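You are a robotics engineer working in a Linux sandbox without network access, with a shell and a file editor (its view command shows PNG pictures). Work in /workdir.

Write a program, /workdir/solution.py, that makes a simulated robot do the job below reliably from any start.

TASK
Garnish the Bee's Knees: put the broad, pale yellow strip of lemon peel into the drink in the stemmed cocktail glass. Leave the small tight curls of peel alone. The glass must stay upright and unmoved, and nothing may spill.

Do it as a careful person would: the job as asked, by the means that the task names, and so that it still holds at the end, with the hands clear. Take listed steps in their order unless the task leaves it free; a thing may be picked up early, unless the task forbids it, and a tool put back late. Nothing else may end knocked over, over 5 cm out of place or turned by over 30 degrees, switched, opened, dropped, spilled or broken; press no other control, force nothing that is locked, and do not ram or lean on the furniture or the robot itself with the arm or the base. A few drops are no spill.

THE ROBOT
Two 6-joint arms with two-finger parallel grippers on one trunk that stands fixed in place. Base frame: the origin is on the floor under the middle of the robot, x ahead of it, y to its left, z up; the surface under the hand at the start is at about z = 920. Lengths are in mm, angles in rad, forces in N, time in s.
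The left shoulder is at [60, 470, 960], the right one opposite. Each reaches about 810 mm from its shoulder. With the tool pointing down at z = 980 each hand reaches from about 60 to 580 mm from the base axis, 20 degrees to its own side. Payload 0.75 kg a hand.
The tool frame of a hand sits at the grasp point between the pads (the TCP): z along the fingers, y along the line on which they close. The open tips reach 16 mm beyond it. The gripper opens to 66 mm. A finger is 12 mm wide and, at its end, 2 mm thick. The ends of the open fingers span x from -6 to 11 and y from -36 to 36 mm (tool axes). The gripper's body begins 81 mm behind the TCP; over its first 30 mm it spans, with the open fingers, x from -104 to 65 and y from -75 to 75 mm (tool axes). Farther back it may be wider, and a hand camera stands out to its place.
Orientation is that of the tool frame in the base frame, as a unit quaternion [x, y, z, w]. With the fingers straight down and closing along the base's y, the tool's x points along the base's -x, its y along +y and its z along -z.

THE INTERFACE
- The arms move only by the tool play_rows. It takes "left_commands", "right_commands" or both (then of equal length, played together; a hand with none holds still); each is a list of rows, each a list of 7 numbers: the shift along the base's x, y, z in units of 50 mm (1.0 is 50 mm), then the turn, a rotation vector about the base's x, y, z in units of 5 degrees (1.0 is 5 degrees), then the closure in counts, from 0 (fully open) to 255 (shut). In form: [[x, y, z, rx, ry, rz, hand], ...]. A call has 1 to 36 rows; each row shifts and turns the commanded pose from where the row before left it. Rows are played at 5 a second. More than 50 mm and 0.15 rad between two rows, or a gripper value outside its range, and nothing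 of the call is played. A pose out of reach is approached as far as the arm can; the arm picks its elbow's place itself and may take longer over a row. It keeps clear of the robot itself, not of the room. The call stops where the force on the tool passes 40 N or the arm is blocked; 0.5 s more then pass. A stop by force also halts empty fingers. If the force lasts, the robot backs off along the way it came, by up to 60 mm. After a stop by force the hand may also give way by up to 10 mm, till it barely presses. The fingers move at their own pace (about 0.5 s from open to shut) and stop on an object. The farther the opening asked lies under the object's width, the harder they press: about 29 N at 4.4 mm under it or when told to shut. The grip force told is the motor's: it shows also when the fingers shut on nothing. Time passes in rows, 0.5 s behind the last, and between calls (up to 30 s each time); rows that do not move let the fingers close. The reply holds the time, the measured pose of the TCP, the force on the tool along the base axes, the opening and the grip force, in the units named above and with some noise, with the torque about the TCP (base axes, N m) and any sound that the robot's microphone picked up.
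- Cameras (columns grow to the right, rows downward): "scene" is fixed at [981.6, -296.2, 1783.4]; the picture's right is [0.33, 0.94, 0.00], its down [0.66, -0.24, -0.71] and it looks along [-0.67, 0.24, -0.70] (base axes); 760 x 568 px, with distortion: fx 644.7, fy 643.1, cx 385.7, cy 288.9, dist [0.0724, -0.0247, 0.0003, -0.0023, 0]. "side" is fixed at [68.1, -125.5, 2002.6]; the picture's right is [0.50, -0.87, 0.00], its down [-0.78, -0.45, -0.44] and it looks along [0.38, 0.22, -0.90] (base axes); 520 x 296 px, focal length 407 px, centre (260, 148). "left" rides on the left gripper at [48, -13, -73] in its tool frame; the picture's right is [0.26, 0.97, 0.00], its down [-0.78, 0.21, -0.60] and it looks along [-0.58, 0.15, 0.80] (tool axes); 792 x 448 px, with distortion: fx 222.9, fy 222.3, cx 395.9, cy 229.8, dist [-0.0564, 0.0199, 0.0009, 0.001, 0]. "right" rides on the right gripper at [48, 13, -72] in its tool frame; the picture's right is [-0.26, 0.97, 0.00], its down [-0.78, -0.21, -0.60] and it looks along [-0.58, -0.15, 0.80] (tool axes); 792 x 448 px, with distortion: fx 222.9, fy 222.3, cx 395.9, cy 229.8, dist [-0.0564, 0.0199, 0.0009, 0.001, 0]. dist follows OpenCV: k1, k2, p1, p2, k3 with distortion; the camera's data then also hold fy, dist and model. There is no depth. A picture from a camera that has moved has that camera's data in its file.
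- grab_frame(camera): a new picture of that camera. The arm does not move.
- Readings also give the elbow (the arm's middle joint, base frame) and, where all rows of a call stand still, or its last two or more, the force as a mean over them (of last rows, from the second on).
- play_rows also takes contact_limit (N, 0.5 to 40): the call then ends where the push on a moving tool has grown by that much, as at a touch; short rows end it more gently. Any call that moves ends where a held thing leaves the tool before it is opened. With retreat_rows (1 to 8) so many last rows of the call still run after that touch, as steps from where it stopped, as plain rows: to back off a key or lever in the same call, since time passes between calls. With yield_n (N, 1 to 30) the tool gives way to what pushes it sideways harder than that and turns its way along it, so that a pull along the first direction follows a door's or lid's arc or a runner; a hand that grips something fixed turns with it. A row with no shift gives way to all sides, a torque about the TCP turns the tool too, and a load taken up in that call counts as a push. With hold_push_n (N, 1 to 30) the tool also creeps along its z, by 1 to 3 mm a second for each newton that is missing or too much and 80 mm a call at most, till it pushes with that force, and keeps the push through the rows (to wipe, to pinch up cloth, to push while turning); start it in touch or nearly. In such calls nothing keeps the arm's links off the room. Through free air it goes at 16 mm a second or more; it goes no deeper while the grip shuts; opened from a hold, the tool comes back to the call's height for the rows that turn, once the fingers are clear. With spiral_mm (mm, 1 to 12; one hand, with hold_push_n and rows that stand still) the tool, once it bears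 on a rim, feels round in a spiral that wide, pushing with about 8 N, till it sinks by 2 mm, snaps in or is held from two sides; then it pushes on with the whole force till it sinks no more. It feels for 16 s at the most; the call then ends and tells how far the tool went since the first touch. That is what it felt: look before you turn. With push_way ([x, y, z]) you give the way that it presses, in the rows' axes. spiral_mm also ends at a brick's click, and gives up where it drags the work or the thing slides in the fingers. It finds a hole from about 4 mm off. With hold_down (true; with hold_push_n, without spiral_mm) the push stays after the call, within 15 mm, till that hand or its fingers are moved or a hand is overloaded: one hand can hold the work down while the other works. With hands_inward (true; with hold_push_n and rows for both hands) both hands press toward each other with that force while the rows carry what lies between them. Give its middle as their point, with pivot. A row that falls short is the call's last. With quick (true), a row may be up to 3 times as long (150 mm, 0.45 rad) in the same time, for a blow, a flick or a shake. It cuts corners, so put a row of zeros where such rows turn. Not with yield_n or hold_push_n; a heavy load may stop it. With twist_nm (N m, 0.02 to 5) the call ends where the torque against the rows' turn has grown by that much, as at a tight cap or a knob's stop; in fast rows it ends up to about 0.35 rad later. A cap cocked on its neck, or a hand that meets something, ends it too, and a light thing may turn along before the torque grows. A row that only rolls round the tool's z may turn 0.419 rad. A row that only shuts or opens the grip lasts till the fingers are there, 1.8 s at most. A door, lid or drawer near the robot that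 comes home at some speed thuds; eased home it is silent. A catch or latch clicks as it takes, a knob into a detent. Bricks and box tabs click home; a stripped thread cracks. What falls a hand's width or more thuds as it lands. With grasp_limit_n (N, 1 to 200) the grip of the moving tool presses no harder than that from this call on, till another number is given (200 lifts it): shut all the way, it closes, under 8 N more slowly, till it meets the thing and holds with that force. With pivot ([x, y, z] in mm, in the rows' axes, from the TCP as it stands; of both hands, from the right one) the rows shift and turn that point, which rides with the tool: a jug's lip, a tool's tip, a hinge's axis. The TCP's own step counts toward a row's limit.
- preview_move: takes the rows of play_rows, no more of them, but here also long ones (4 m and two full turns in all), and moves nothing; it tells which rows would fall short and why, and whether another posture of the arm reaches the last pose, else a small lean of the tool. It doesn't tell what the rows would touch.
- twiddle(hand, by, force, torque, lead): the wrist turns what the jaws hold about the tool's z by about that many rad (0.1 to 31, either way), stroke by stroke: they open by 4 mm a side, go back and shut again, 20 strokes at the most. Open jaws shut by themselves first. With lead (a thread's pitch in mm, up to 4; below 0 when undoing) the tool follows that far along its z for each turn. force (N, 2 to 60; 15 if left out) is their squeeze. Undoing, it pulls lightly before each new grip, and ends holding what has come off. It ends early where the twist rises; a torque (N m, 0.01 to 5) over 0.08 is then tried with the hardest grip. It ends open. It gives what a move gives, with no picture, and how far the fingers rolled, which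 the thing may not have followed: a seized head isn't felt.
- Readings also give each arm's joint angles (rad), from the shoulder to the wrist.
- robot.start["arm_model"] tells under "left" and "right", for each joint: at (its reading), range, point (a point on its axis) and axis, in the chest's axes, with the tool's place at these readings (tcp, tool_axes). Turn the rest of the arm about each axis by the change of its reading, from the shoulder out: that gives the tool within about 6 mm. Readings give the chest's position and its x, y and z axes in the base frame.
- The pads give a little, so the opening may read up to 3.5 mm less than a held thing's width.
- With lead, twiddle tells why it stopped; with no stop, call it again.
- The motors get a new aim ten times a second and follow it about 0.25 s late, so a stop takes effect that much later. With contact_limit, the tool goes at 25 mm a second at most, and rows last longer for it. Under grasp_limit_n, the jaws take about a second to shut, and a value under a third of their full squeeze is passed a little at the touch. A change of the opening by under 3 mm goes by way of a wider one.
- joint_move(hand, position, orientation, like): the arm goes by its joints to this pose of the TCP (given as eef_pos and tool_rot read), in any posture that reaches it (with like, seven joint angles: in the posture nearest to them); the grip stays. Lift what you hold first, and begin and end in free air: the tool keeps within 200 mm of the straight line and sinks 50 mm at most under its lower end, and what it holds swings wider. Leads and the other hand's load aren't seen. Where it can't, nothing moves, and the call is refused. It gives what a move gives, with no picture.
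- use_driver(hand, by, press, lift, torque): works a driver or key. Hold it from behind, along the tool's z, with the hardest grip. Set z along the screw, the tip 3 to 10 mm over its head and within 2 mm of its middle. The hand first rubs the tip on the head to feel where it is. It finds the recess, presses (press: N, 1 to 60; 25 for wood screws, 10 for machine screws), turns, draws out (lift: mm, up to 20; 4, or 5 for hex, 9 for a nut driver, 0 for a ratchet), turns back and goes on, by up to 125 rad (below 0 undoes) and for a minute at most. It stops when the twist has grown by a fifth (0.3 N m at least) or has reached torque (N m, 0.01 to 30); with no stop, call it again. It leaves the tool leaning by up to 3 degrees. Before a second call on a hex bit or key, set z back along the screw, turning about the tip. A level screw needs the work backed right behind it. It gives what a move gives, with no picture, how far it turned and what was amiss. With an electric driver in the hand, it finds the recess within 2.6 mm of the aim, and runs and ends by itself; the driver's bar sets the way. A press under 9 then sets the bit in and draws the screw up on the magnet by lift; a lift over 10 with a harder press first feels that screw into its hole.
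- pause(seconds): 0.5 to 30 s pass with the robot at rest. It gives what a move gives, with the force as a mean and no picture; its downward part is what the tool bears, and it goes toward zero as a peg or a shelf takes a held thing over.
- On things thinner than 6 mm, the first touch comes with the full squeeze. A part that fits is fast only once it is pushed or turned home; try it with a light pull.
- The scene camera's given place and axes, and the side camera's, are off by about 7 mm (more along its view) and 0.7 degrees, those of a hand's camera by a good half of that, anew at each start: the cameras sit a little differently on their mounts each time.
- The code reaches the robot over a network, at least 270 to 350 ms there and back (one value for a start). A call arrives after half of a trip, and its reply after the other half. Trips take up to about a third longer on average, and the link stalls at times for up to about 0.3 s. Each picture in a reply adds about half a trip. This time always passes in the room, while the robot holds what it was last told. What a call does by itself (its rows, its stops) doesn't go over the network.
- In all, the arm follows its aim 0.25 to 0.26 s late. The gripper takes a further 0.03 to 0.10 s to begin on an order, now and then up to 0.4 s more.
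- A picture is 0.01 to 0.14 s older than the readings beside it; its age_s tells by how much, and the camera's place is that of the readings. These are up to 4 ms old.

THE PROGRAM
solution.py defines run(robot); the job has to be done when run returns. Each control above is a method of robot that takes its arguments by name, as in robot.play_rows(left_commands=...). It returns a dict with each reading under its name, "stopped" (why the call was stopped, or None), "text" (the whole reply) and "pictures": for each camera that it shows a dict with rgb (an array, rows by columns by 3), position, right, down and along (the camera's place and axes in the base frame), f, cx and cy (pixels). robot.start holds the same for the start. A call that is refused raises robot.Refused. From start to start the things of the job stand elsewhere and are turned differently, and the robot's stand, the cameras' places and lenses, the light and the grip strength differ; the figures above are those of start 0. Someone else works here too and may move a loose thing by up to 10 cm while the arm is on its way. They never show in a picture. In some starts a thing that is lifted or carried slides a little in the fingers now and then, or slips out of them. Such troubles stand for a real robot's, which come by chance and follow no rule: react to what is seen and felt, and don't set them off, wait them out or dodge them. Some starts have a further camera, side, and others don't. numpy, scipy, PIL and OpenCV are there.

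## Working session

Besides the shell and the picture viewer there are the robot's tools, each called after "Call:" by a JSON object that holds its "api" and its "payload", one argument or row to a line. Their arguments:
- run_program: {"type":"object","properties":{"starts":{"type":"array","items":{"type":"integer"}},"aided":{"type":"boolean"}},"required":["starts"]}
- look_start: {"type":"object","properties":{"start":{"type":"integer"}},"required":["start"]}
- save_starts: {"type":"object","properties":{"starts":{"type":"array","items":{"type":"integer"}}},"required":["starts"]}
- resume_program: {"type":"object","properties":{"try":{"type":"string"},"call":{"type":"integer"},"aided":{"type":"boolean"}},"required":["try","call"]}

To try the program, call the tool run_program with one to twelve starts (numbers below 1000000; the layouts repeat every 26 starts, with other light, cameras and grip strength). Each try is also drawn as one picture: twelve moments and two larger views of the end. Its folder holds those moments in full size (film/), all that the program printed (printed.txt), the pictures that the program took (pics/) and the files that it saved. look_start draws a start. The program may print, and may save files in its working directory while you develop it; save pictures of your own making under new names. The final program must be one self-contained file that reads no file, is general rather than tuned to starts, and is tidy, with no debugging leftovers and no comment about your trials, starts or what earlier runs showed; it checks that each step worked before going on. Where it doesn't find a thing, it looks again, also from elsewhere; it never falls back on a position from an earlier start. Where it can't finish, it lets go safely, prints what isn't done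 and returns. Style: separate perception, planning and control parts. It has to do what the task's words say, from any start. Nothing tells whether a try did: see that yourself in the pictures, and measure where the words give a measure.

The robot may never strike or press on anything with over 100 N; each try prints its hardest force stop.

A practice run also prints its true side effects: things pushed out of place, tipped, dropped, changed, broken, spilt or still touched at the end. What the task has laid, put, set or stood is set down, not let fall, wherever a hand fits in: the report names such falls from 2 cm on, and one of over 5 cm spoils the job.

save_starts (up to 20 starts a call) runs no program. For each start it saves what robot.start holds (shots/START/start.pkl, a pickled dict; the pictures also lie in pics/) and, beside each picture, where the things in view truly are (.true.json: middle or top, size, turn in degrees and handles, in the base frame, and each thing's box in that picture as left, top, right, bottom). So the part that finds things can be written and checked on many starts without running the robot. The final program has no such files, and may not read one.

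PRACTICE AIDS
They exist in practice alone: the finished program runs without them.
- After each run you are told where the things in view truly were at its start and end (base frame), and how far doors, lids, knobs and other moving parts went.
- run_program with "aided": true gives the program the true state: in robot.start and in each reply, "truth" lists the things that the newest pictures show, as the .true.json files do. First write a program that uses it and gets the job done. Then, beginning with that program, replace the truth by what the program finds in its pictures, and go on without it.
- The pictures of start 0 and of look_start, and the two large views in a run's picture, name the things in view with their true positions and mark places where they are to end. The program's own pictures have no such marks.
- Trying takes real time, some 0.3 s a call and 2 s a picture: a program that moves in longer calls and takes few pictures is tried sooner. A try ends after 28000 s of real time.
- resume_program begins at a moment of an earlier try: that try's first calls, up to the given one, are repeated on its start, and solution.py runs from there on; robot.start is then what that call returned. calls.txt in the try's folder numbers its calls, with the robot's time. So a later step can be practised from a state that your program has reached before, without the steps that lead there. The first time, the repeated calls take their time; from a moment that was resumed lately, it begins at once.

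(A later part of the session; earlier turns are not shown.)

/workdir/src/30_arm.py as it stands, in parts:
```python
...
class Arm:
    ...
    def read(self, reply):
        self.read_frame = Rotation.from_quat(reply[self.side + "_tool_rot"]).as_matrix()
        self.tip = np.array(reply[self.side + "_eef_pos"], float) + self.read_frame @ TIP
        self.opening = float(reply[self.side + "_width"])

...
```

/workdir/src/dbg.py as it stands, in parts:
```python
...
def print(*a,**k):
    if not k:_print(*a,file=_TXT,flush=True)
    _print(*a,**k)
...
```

View /workdir/v/ends.png

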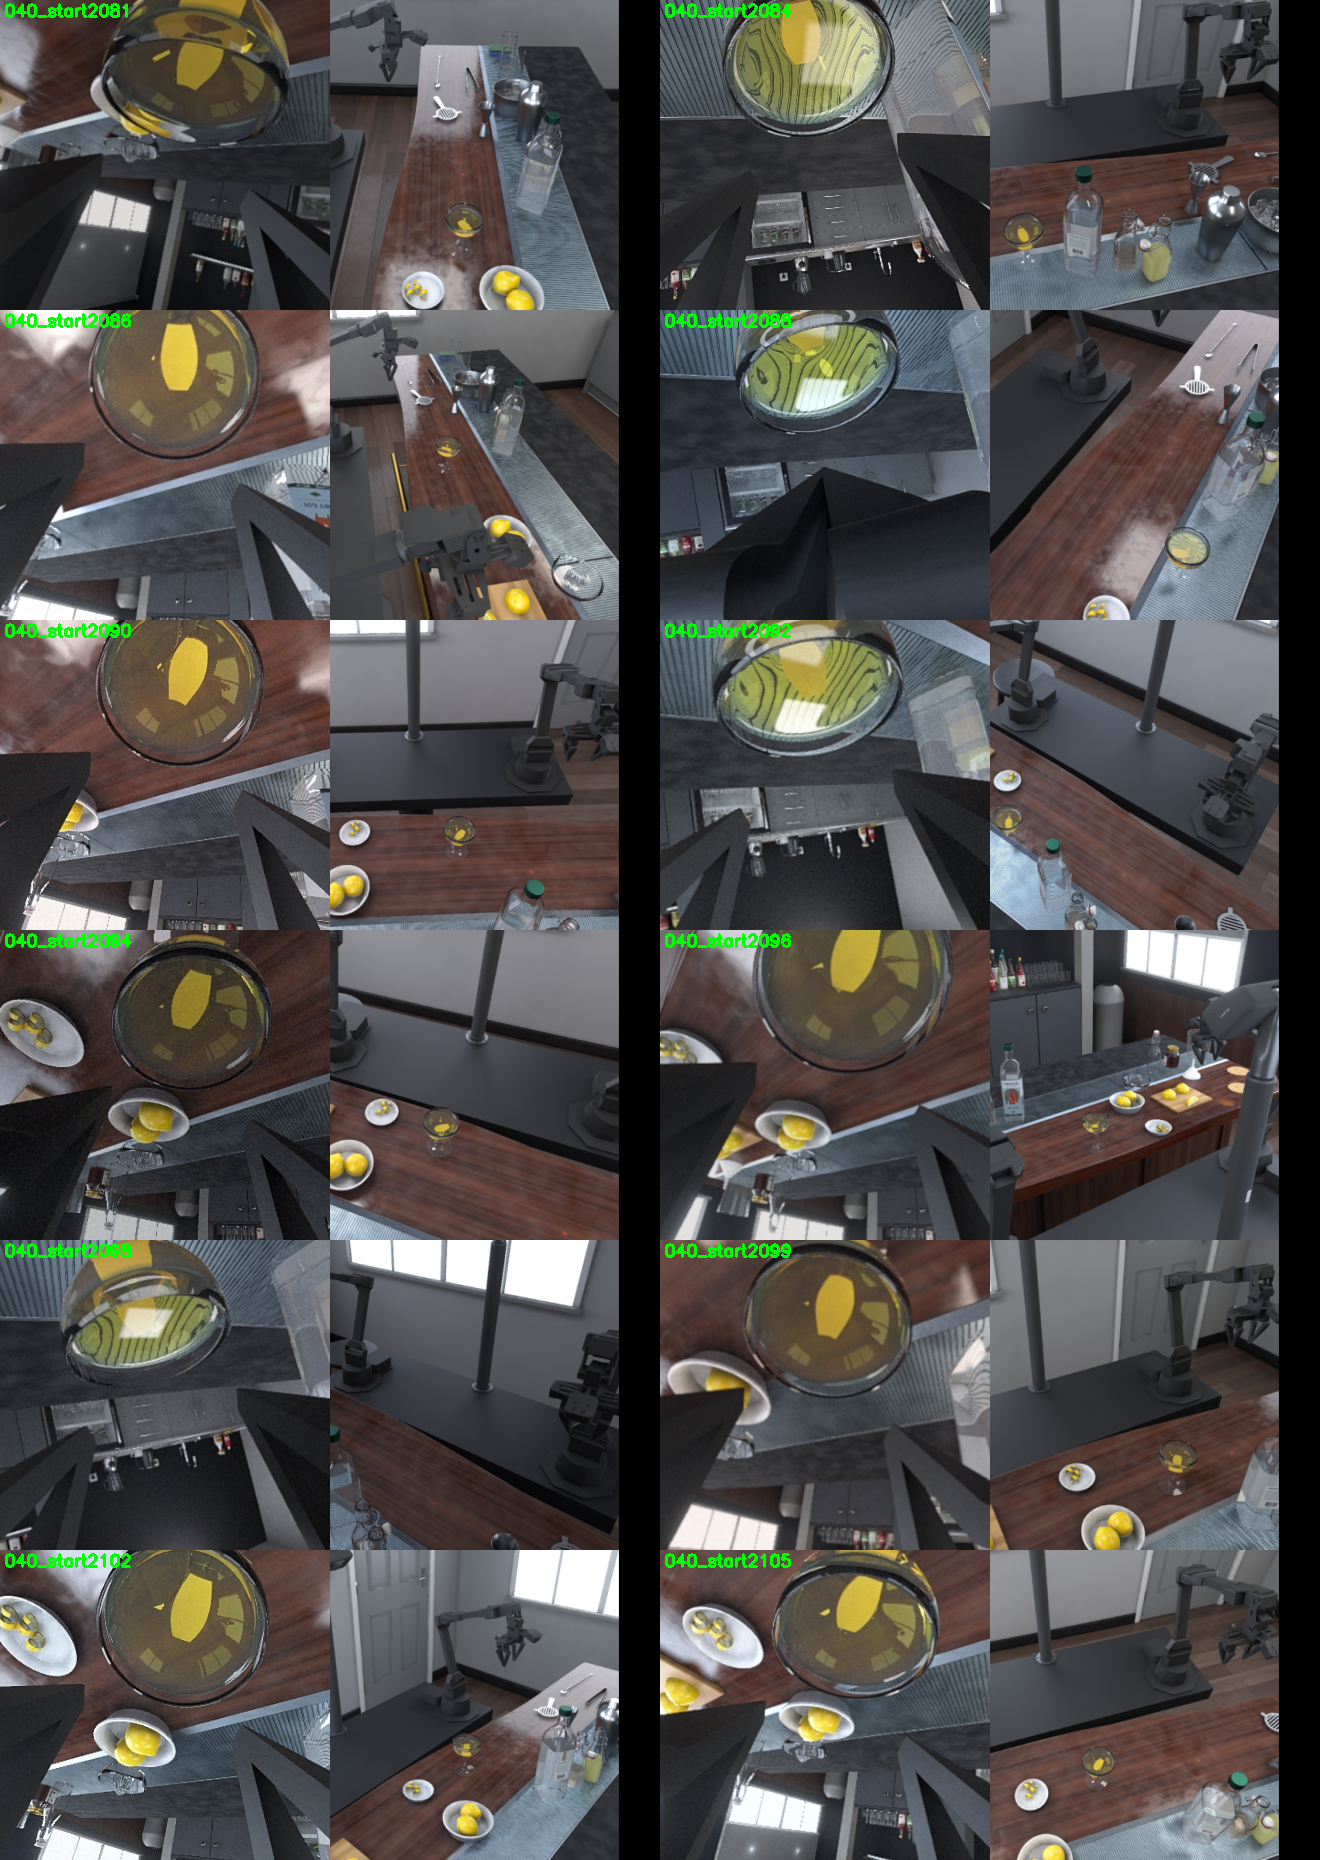

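View /workdir/runs/040_start2084/film.png

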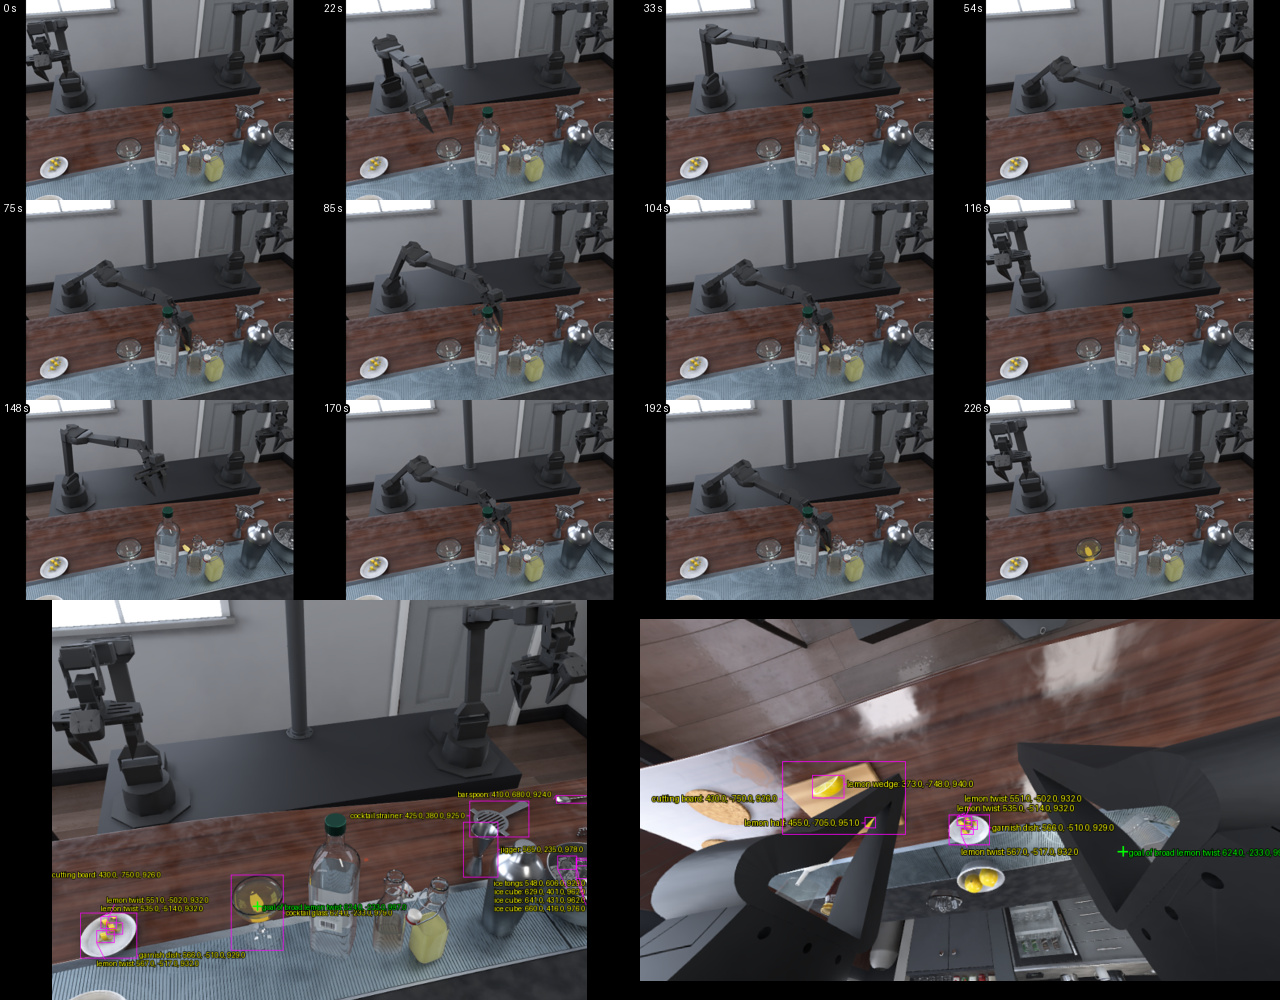

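```bash
cd /workdir && cat mk.sh sd.sh ed.py; wc -l src/*; grep -n "^class \|^# ====\|^# ----" solution.py; sed -n '/^class Arm/,$p' solution.py
```

```text
#!/bin/bash
cd /workdir
if [ "$1" = final ]; then cat src/[0-4]*.py > solution.py; else cat src/[0-4]*.py src/dbg.py $1 > solution.py; fi
python3 -m py_compile solution.py && wc -l solution.py
#!/bin/bash
# compact debug view
grep -v -E "^  mv|^  nudge" runs/$1/dbg.txt | sed -E 's/ +/ /g; s/\[ /[/g; s/\. / /g; s/stopped in row/row/; s/; the commanded pose is now the measured one//' | cut -c1-150
def sub(f,a,b):
    f='/workdir/src/'+{'H':'00_head.py','V':'10_perc.py','G':'12_glass.py','S':'14_scene.py','P':'20_plan.py','A':'30_arm.py','J':'40_job.py','D':'dbg.py'}[f]
    s=open(f).read();assert s.count(a)==1,(f,s.count(a),a);open(f,'w').write(s.replace(a,b))
  193 src/00_head.py
  247 src/10_perc.py
  127 src/12_glass.py
  116 src/14_scene.py
  295 src/20_plan.py
  163 src/30_arm.py
  260 src/40_job.py
   80 src/dbg.py
 1481 total
16:# ======================================================================================
18:# ======================================================================================
141:class View:
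195:# ======================================================================================
197:# ======================================================================================
248:# ---- The cameras' true poses ---------------------------------------------------------
303:# ---- The strip of peel ---------------------------------------------------------------
307:class Patch:
375:class Sighting:
443:# ---- The glass -----------------------------------------------------------------------
451:class Rim:
570:# ---- The whole counter ---------------------------------------------------------------
577:class Find:
630:class Clutter:
676:class Scene:
686:# ======================================================================================
688:# ======================================================================================
785:class Grasp:
853:class Serving:
892:class Plan:
981:# ======================================================================================
983:# ======================================================================================
991:class Setback(Exception):
1002:class Arm:
1144:class Job:
class Arm:
    """One arm: its readings, its camera, and moves that allow for the friction in its joints."""

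    def __init__(self, robot, side, room):
        self.robot, self.side, self.room = robot, side, room
        self.closure = 0.0
        self.lead = np.zeros(6)
        self.way_back = []
        self.start_joints = [float(angle) for angle in robot.start[side + "_joint angles"]]
        self.read(robot.start)
        self.skew = np.zeros(3)  # rotation vector from the hand as read to the hand as it is
        self.last_look = (np.zeros(3), np.eye(3))
        picture = robot.start["pictures"].get(side) or self.picture()
        self.seat = camera_seat(View(picture, self.tip, self.read_frame), self.opening)

    def read(self, reply):
        self.read_frame = Rotation.from_quat(reply[self.side + "_tool_rot"]).as_matrix()
        self.tip = np.array(reply[self.side + "_eef_pos"], float) + self.read_frame @ TIP
        self.opening = float(reply[self.side + "_width"])

    @property
    def pose(self):
        return self.tip, Rotation.from_rotvec(self.skew).as_matrix() @ self.read_frame

    def picture(self):
        self.play([])
        return self.robot.grab_frame(camera=self.side)["pictures"][self.side]

    def look(self):
        """A new view from the hand, whose true attitude is measured anew in it."""
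        view = View(self.picture(), self.tip, self.read_frame)
        view.origin = view.origin + self.read_frame @ self.seat
        change = np.linalg.norm(view.tip - self.last_look[0]) / 300 + np.linalg.norm(view.frame - self.last_look[1])
        self.skew = squaring_turn(view, self.room, self.skew, np.full(3, 0.005 + 0.05 * min(change, 1.0)))
        self.last_look = (view.tip, view.frame)
        return view.skewed(self.skew)

    def play(self, poses, still_rows=1, **options):
        """Shift and turn the command as from the first of some poses through the others, then stand still."""
        path = poses[:1] + [pose for a, b in zip(poses, poses[1:]) for pose in between(a, b, 35.0, 0.13)]
        rows = []
        for (tip, frame), (next_tip, next_frame) in zip(path, path[1:]):
            shift = next_tip - tip - (next_frame - frame) @ TIP
            spin = Rotation.from_matrix(next_frame @ frame.T).as_rotvec()
            rows.append([*(shift / ROW_SHIFT).tolist(), *(spin / ROW_TURN).tolist(), self.closure])
        rows += [[0.0] * 6 + [self.closure]] * still_rows
        for first in range(0, len(rows), MOST_ROWS):
            reply = self.robot.play_rows(**{self.side + "_commands": rows[first:first + MOST_ROWS]}, **options)
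            self.read(reply)
            if reply["stopped"]:
                self.lead = np.zeros(6)
                raise Setback(f"the {self.side} arm stopped ({reply['stopped']})")

    def move(self, tip, frame, step=FAST):
        """Go straight to a pose. Each joint's command leads by what it takes to get it moving."""
        start, goal = (self.tip, self.read_frame), (tip, Rotation.from_rotvec(-self.skew).as_matrix() @ frame)
        q = inverse_kinematics(self.side, *start)
        poses = [forward_kinematics(self.side, q + self.lead)]
        for pose in course(self.side, start, goal, step, 0.1):
            next_q = inverse_kinematics(self.side, *pose)
            self.lead = np.clip(self.lead + 12.0 * (next_q - q), *friction_band(self.side, pose[0]))
            q = next_q
            poses.append(forward_kinematics(self.side, q + self.lead))
        self.play(poses)
        if np.linalg.norm(self.tip - tip) > 40.0:
            raise Setback(f"the {self.side} arm didn't get to where it was sent")

    def follow(self, poses):
        """Go through some poses, slowly near the counter, and remember them as the way back up."""
        for tip, frame in poses:
            self.move(tip, frame, FAST if min(tip[2], self.tip[2]) > COUNTER_Z + 50.0 else SLOW)
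            self.way_back = (self.way_back if tip[2] < TRAVEL_Z - 20.0 else []) + [(tip, frame)]

    def settle(self, tip, frame, step=SLOW, tolerance=2.0):
        """Go to a pose and correct until the readings agree; returns the distance left."""
        for _ in range(4):
            self.move(tip, frame, step)
            if np.linalg.norm(self.tip - tip) <= tolerance:
                break
        return float(np.linalg.norm(self.tip - tip))

    def nudge(self, rise):
        """Shift the command alone up or down."""
        self.play([(self.tip, self.read_frame), (self.tip + rise * UP, self.read_frame)], still_rows=2)

    def touch_down(self, tip, frame):
        """Lower the tips to about a given pose, till they rest lightly on the counter."""
        self.move(tip - 5.0 * UP, frame, CREEP)
        aim, before = tip[2] - 5.0, np.inf
        while self.tip[2] - aim < 5.5 or before - self.tip[2] > 1.2:
            if aim < tip[2] - 30.0:
                raise Setback("the fingers met no counter")
            aim, before = aim - 3.0, self.tip[2]
            self.nudge(-3.0)
        self.nudge(self.tip[2] - aim - 1.0)

    def withdraw(self):
        """Rise to the travel height by the way that led down."""
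        while self.way_back:
            tip, frame = self.way_back[-1]
            if tip[2] > self.tip[2] - 12.0 and np.linalg.norm(tip - self.tip) > 8.0:
                self.move(tip, frame, SLOW if self.tip[2] < COUNTER_Z + 40.0 else FAST)
            self.way_back.pop()

    def park(self):
        """Get out of the way; by the joints if the arm has got into a posture that straight moves don't undo."""
        tip, frame = park_pose(self.side)
        try:
            self.withdraw()
            if np.linalg.norm(self.tip - tip) > 45.0:
                self.move(tip, frame)
        except Setback:
            if self.tip[2] < TRAVEL_Z - 20.0:
                raise
            self.read(self.robot.joint_move(hand=self.side, position=(tip - frame @ TIP).tolist(),
                                            orientation=Rotation.from_matrix(frame).as_quat().tolist(),
                                            like=self.start_joints))
            self.way_back, self.lead = [], np.zeros(6)

    def open_to(self, opening, **options):
        self.closure = float(SHUT * (1 - min(opening / FULL_OPENING, 1.0)))
        self.play([], still_rows=4, **options)

    def square_up(self, opening):
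        """Turn a strip that lies askew between the fingers by closing just to its width, and open again."""
        self.open_to(STRIP_WIDTH + 0.7, grasp_limit_n=SQUARING_FORCE)
        self.open_to(opening)

    def shut_on(self, span):
        """Close gently on the counter, with less weight on the tips while they drag short of a span."""
        self.closure = SHUT
        self.play([], still_rows=4, grasp_limit_n=GRIP_FORCE)
        for _ in range(5):
            if self.opening > span + 2.0:
                self.nudge(2.0)

    def bears_something(self):
        """Whether the shut fingers are held apart."""
        self.play([], still_rows=3)
        return self.closure == SHUT and self.opening > EMPTY_OPENING


class Job:
    """The steps of the job, each one checked, and what to do when one fails."""

    MOST_ROUNDS, MOST_SEARCHES, MOST_ALARMS = 30, 4, 6

    def __init__(self, robot):
        self.robot = robot
        self.cameras = [name for name in ("scene", "side") if name in robot.start["pictures"]]
        room = room_axes(View(robot.start["pictures"]["scene"]))
        self.arms = {side: Arm(robot, side, room) for side in SHOULDER}
        self.scene = None
        self.rim_fits = []  # of each look at the glass since the last survey
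        self.held = None  # the grasp by which the strip is held
        self.may_be_in_drink = False
        self.not_strip, self.not_glass = [], []
        self.relays = self.searches = self.alarms = self.misses = 0

    def run(self):
        done = False
        for _ in range(self.MOST_ROUNDS):
            try:
                self.clear_hands()
                if done or self.searches >= self.MOST_SEARCHES:
                    break
                done = self.advance()
            except (Setback, self.robot.Refused) as trouble:
                print(f"Looking again, as {trouble}.")
        else:
            self.tidy_up()
        print("Done: the strip of peel is in the drink." if done
              else "Not done: the strip of peel was not seen to end in the drink.")

    def advance(self):
        """Take the job on from wherever it stands, with empty hands; True once the strip is seen in the drink."""
        self.survey()
        plan = plan_job(self.scene, self.relays)
        rim, view = self.inspect_glass(plan)
        if self.may_be_in_drink and peel_in_drink(view, rim) > LEAST_PEEL_AREA:
            return True
        plan = self.close_plan(plan, view)
        self.pick(plan.grasp)
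        self.may_be_in_drink, self.not_strip, self.searches = is_lofty(plan.route), [], 0
        if not plan.lowering:
            return self.serve(plan.route)
        self.set_down(plan.route[1:], plan.lowering)
        self.relays += 1
        return False

    def close_plan(self, plan, view_of_glass):
        """A plan that rests on a hand's own view of the strip, from a rough one or none."""
        scene = self.scene
        if not plan:
            scene.strip = likeliest([strip_finds(view_of_glass)], self.not_strip, LEAST_MERIT) or scene.strip
            plan = plan_job(scene, self.relays)
        if plan:
            self.inspect_strip(plan.grasp)
            plan = plan_job(scene, self.relays)
        if not plan:
            self.searches += 1
            if scene.strip and scene.strip.merit < SURE_MERIT:
                self.not_strip.append(scene.strip.place)
            raise Setback("no hand can get at the strip" if scene.strip else "the strip wasn't found")
        return plan

    def clear_hands(self):
        """Put the strip back if it is still held, and park the arms."""
        if self.held and self.arms[self.held.side].bears_something():
            self.arms[self.held.side].withdraw()
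            self.set_down(self.held.path()[:-1], self.held)
        self.held = None
        for arm in self.arms.values():
            arm.park()

    def tidy_up(self):
        try:
            self.clear_hands()
        except (Setback, self.robot.Refused) as trouble:
            print(f"The hands are not clear, as {trouble}.")

    def take_turn(self, side):
        """An arm, with the other one out of its way."""
        for other in self.arms.values():
            if other.side != side:
                other.park()
        return self.arms[side]

    # ---- Looking ----

    def fixed_views(self):
        return [View(self.robot.grab_frame(camera=name)["pictures"][name]) for name in self.cameras]

    def survey(self):
        """Find the strip and the glass, with the hands' cameras too where the fixed ones leave doubt."""
        fixed = self.fixed_views()
        strips, glasses = [strip_finds(view) for view in fixed], [glass_finds(view) for view in fixed]
        for side, tip, frame in lookouts():
            if likeliest(strips, self.not_strip, 3.0) and likeliest(glasses, self.not_glass, 0.17):
                break
            self.arms[side].move(tip, frame)
            view = self.arms[side].look()
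            strips.append(strip_finds(view))
            glasses.append(glass_finds(view))
            self.arms[side].park()
        strip, glass = likeliest(strips, self.not_strip, LEAST_MERIT), likeliest(glasses, self.not_glass)
        if not glass:
            self.searches += 1
            raise Setback("the glass wasn't found")
        self.scene, self.rim_fits = Scene(strip, glass, Clutter(fixed, strip, glass), strips, glasses), []

    def find_rim(self, arm, span, ranges):
        """Look at the glass till two looks agree on its rim; returns the way to serve, the rim and the last view."""
        glass, serving = self.scene.glass, None
        for distance in ranges:
            serving = serving or plan_serving(arm.side, span, self.scene)
            if not serving:
                raise Setback(f"the glass is out of the {arm.side} arm's reach")
            arm.follow([serving.look_pose(glass.place, distance)])
            view = arm.look()
            rims = find_rims(view, np.r_[glass.place[:2], RIM_Z - 3.0], (130.0, 130.0), 10.0, 0.015, (6, 2))
            if not rims or rims[0].score < LEAST_RIM_SCORE:
                self.not_glass.append(glass.place)
                raise Setback("the hand's camera doesn't show the glass where it was seen")
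            rim = agreed_rim(rims, self.rim_fits[-2:])
            self.rim_fits.append(rims)
            shift, glass.place = np.linalg.norm(rim.centre - glass.place), rim.centre
            if shift > 35.0:
                serving = None
            elif shift < 7.0 and distance < 150.0:
                return serving, rim, view
        raise Setback("the looks at the glass don't agree")

    def inspect_glass(self, plan):
        """Measure the glass from close by with an empty hand; returns its rim and the last view."""
        sides = [plan.server] if plan else SHOULDER
        serving = cheapest(plan_serving(side, STRIP_WIDTH, self.scene) for side in sides)
        if not serving:
            self.searches += 1
            self.not_glass.append(self.scene.glass.place)
            raise Setback("the glass is out of reach")
        return self.find_rim(self.take_turn(serving.side), STRIP_WIDTH, FAR_RANGES + CLOSE_RANGES)[1:]

    def inspect_strip(self, grasp):
        """Measure the strip with the camera of the hand that is to take it."""
        arm, strip = self.take_turn(grasp.side), self.scene.strip
        arm.follow(grasp.path()[:1])
        seen = self.see_strip(arm, strip.place)
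        self.check_unmoved()
        strip.place, strip.heading = seen.centre, seen.heading

    def see_strip(self, arm, expected):
        """Sight the strip from a hand. A doubtful find has to show the strip's very shape."""
        seen = sight_strip(arm.look(), expected, 70.0)
        if not seen or np.isinf(seen.miss) and self.scene.strip.merit < SURE_MERIT:
            self.check_unmoved()
            self.not_strip.append(expected)
            raise Setback("the hand's camera doesn't show the strip where it was seen")
        return seen

    def check_unmoved(self):
        """Make sure that the strip and the glass still stand as planned for."""
        views, scene = self.fixed_views(), self.scene
        if has_moved(scene.strip.place, scene.strip_finds, [strip_finds(view) for view in views]):
            self.raise_alarm("the strip has been moved")
        if has_moved(scene.glass.place, scene.glass_finds, [glass_finds(view) for view in views]):
            self.raise_alarm("the glass has been moved")

    def raise_alarm(self, reason):
        """Have the grasp planned anew, unless that has happened so often that the views just disagree."""
        self.alarms += 1
        if self.alarms <= self.MOST_ALARMS:
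            raise Setback(reason)

    # ---- Handling the strip ----

    def pick(self, grasp):
        """Take the strip by its middle and lift it off the counter."""
        arm = self.take_turn(grasp.side)
        arm.follow(grasp.path()[:1])
        arm.open_to(grasp.opening)
        for stage, doubt in ((1, 25.0), (2, 12.0), (3, 12.0)):
            arm.follow([grasp.path()[stage]])
            seen = self.see_strip(arm, grasp.centre)
            if stage == 2:
                self.check_unmoved()
            if (apart(seen.centre, grasp.centre) > doubt
                    or abs(wrapped(seen.heading - grasp.heading - grasp.slant, np.pi)) > 0.3):
                self.raise_alarm("the strip doesn't lie as planned for")
            grasp.centre = seen.centre
        slant = self.straddle(arm, grasp)
        for _ in range(3):
            if abs(slant) > 0.21 and not grasp.endwise:
                arm.square_up(grasp.opening)
                slant = self.straddle(arm, grasp)
        self.held = grasp
        arm.shut_on(grasp.span)
        if not -1.1 - 0.5 * self.misses < arm.opening - grasp.span < 2.0 + 0.5 * self.misses:
            self.misses = min(self.misses + 1, 6)
            arm.open_to(grasp.opening)
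            raise Setback("the fingers didn't get the strip by its middle")
        arm.play([], still_rows=2, grasp_limit_n=HOLD_FORCE)
        arm.follow([raised(arm.side, (arm.tip, grasp.frame), LOW_LIFT * UP)])
        self.check_held(arm, arm.look())

    def straddle(self, arm, grasp):
        """Stand the open fingers on the counter on both sides of the strip; returns its slant between them."""
        for leeway in (1.0, 1.0, 1.4, 2.0):
            above, touch = grasp.path()[-2:]
            if apart(arm.tip, above[0]) > 2.5:
                arm.settle(*above, tolerance=2.5)
            arm.touch_down(*touch)
            seen = sight_strip(arm.look(), grasp.centre + (arm.tip[2] - touch[0][2]) * UP, 25.0)
            if seen:
                grasp.centre = seen.centre
                ahead, aside, above_by = turn("z", -grasp.heading) @ (arm.tip - grasp.path()[-1][0])
                if max(abs(ahead) / 2.2, abs(aside) / 5.5, above_by / 2.0) < leeway:
                    return wrapped(seen.heading - grasp.heading, np.pi)
            arm.move(*raised(arm.side, (arm.tip, grasp.frame), LOW_LIFT * UP), SLOW)
            if not seen:
                break
        raise Setback("the fingers didn't come down round the strip")

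    @staticmethod
    def check_held(arm, view):
        if arm.opening < EMPTY_OPENING or not peel_in_fingers(view):
            raise Setback("the strip is no longer in the fingers")

    def set_down(self, route, lowering):
        """Carry the strip along a route, lay it on the counter and let go."""
        arm, path = self.arms[lowering.side], lowering.path()
        arm.follow(route)
        arm.way_back = path[:-1]
        arm.touch_down(*path[-1])
        arm.open_to(max(lowering.opening, arm.opening + 2 * RELEASE_GAP))
        self.held = None

    def serve(self, route):
        """Carry the strip over the drink, let it go there and see that it is in."""
        arm = self.arms[self.held.side]
        arm.follow(route[1:-1])
        serving, rim, view = self.find_rim(arm, arm.opening, CLOSE_RANGES)
        self.check_held(arm, view)
        release = serving.release_pose(rim.centre, arm.opening)
        arm.way_back = [arm.pose, raised(arm.side, release, 25.0 * UP)]
        arm.move(*arm.way_back[-1], SLOW)
        arm.move(*raised(arm.side, release, 7.0 * UP), CREEP)
        if arm.settle(*release, CREEP, 2.5) > 6.0:
            raise Setback("the hand didn't get to its place over the drink")
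        arm.open_to(arm.opening + 2 * RELEASE_GAP)
        self.held = None
        arm.withdraw()
        arm.open_to(FULL_OPENING)
        if peel_in_drink(arm.look(), rim) < LEAST_PEEL_AREA:
            raise Setback("the strip doesn't show in the drink")
        return True


def run(robot):
    Job(robot).run()
```

```bash
cd /workdir && cat src/dbg.py; python3 - <<'E'
import cv2,numpy as np,json
r='runs/040_start2084/'
ims=[cv2.imread(r+'pics/%s_right.png'%n) for n in ('035','041','047','116')]
cv2.imwrite('v/a.png',np.vstack([np.hstack(ims[:2]),np.hstack(ims[2:])]))
ims=[cv2.imread(r+'film/'+n) for n in ('04_75s.png','05_85s.png')]
print(ims[0].shape)
cv2.imwrite('v/b.png',np.hstack(ims))
print(open(r+'pics/047_right.json').read())
E
```

```text
# ---- development only
import pickle as _pk
LOG=[];_TXT=open('dbg.txt','w')
def D(*a):
    print(*[np.round(x,1) if isinstance(x,(np.ndarray,float)) else x for x in a],file=_TXT,flush=True)
_dg=lambda x:np.round(np.degrees(x),1)
class Spy:
    def __init__(s,r): s._r=r;s.start=r.start;s.Refused=r.Refused;s.truth={};s._t(r.start);s.n=0;s.last=r.start
    def _t(s,r):
        for t in r.get('truth') or []:
            if t['name'] in('broad lemon twist','cocktail glass'):
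                k=t['name'].split()[-1]
                if k in s.truth and np.linalg.norm(np.subtract(t['centre'],s.truth[k]['centre']))>(1.5 if k=='glass' else 3): D('   TRUE',s.n,k,t['centre']) if k=='glass' or t['centre'][2]<926 or s.truth[k]['centre'][2]-t['centre'][2]>25 and t['centre'][2]<1010 else 0
                s.truth[k]=t
    def __getattr__(s,k):
        f=getattr(s._r,k)
        def g(**kw):
            r=f(**kw);s.n+=1;s._t(r)
            if k=='play_rows':
                s.last=r
                x=[l for l in r['text'].split('\n') if not l.startswith(('left_','right_','time','chest')) and 'joints allow' not in l]
                if x or r['stopped']: D('   !!',s.n,x)
            if k=='grab_frame' and kw['camera'] in('scene','side'):
                LOG.append(dict(n=s.n,cam=kw['camera'],pic=r['pictures'][kw['camera']],truth=dict(s.truth),tag=_who()))
            s.pic=r.get('pictures')
            return r
        return g
def _who():
    import sys
    f=sys._getframe(1)
    while f and not(isinstance(f.f_locals.get('self'),Job) and f.f_code.co_name not in('fixed_views','<listcomp>')): f=f.f_back
    return f.f_code.co_name if f else ''
def _wrap(owner,name,after):
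    f=owner[name] if isinstance(owner,dict) else getattr(owner,name)
    def g(*a,**k):
        r=f(*a,**k);after(r,*a);return r
    owner.__setitem__(name,g) if isinstance(owner,dict) else setattr(owner,name,g)
_wrap(Arm,'look',lambda v,s:LOG.append(dict(n=s.robot.n,cam=s.side,pic=s.robot.pic[s.side],tip=s.tip,frame=s.read_frame,skew=s.skew,seat=s.seat,opening=s.opening,truth=dict(s.robot.truth),tag=_who())))
_wrap(Arm,'move',lambda r,s,tip,frame,*a:D('  mv',s.robot.n,s.side[0],np.round(tip).astype(int),'err',s.tip-tip,'F',int(np.linalg.norm(s.robot.last[s.side+'_ft_force'])),'st',int(stretch(s.side,tip,frame)),'w',s.opening))
_wrap(Arm,'touch_down',lambda r,s,tip,frame:D(' touch',s.robot.n,'err',s.tip-tip,'F',np.array(s.robot.last[s.side+'_ft_force'])))
_wrap(Arm,'shut_on',lambda r,s,w:D(' shut',s.robot.n,s.opening))
_wrap(Arm,'nudge',lambda r,s,d:D('  nudge',float(d),s.tip,s.opening,'F',np.array(s.robot.last[s.side+'_ft_force'])))
_G=globals()
def _gs(g,sc): return f'{g.side[0]} h{_dg(g.heading):.0f} t{_dg(g.tilt):.0f} s{_dg(g.slant):.0f} c{g.cost:.1f} gl{glass_clearance(*arm_balls(g.side,g.path(),g.opening),sc.glass.place):.0f}'
_wrap(_G,'plan_job',lambda p,sc,n:D('PLAN',sc.strip and sc.strip.place.round(),sc.strip and float(sc.strip.merit),sc.glass.place.round(),'%.2f'%sc.glass.merit,p and f'C{p.cost:.1f} {_gs(p.grasp,sc)} n{len(p.route)} '+(f'-> {p.lowering.centre[:2]} {_gs(p.lowering,sc)}' if p.lowering else '')))
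def _loc(v,c):
    y=v.frame[:,1];return turn('z',np.pi/2-np.arctan2(y[1],y[0]))@(c-v.tip)
_wrap(_G,'sight_strip',lambda p,v,e,r:D(' see',None) if p is None else D(' see' if r>30 else ' DOWN',p.centre-e,'tip',_loc(v,p.centre),'roll',_dg(v.frame[2,1]),'h',int(_dg(p.heading)),'%.2f'%p.miss))
_fr=Job.find_rim
def _fr2(s,arm,span,rg):
    r=_fr(s,arm,span,rg);D(' SERVE',arm.side,'tilt',_dg(r[0].tilt));return r
Job.find_rim=_fr2
_wrap(_G,'agreed_rim',lambda r,rims,e:D(' rim',r.centre,_dg(r.slope),'%.2f'%r.score,'top' if r is rims[0] else 'NOT TOP',['%.0f:%.2f'%(np.linalg.norm(x.centre-r.centre),x.score) for x in rims if np.linalg.norm(x.centre-r.centre)>5][:2]))
_wrap(_G,'peel_in_drink',lambda r,*a:D(' drink',r))
def _px(v):
    m=is_yellow(v.rgb);m[:110]=0;m[250:]=0;m[:,:320]=0;m[:,470:]=0
    n,l,st,c=cv2.connectedComponentsWithStats(m.astype(np.uint8));return c[1+st[1:,4].argmax()] if n>1 else None
_wrap(Arm,'look',lambda v,s:s.closure==SHUT and s.opening>1 and D(' held',s.robot.n,_px(v),s.opening))
Job.MOST_ROUNDS=12
_print=print
def print(*a,**k):
    if not k:_print(*a,file=_TXT,flush=True)
    _print(*a,**k)
_run=run
def run(robot):
    spy=Spy(robot)
    if robot.start['time_s']>0:
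        st=dict(robot.start);st['pictures']={}
        for c in('scene','side','left','right'):
            try: st['pictures'][c]=robot.grab_frame(camera=c)['pictures'][c]
            except robot.Refused: pass
        for k in SHOULDER: D('resume',k,st[k+'_joint angles']);st[k+'_joint angles']=[0,-.337,0,1.585,0,1.9,0]
        spy.start=st
        _i=Job.__init__
        def _i2(s,r): _i(s,r);s.may_be_in_drink=True
        Job.__init__=_i2
    try: _run(spy)
    finally: _pk.dump(LOG,open('log.pkl','wb'))
(400, 640, 3)
{"position": [499.4, -16.6, 970.0], "right": [-0.1904, 0.9718, 0.1394], "down": [0.1913, -0.1026, 0.9762], "along": [0.9629, 0.2126, -0.1663], "f": 222.9, "cx": 395.9, "cy": 229.8, "fy": 222.3, "dist": [-0.0564, 0.0199, 0.0009, 0.001, 0], "model": "radial", "age_s": 0.129}
```

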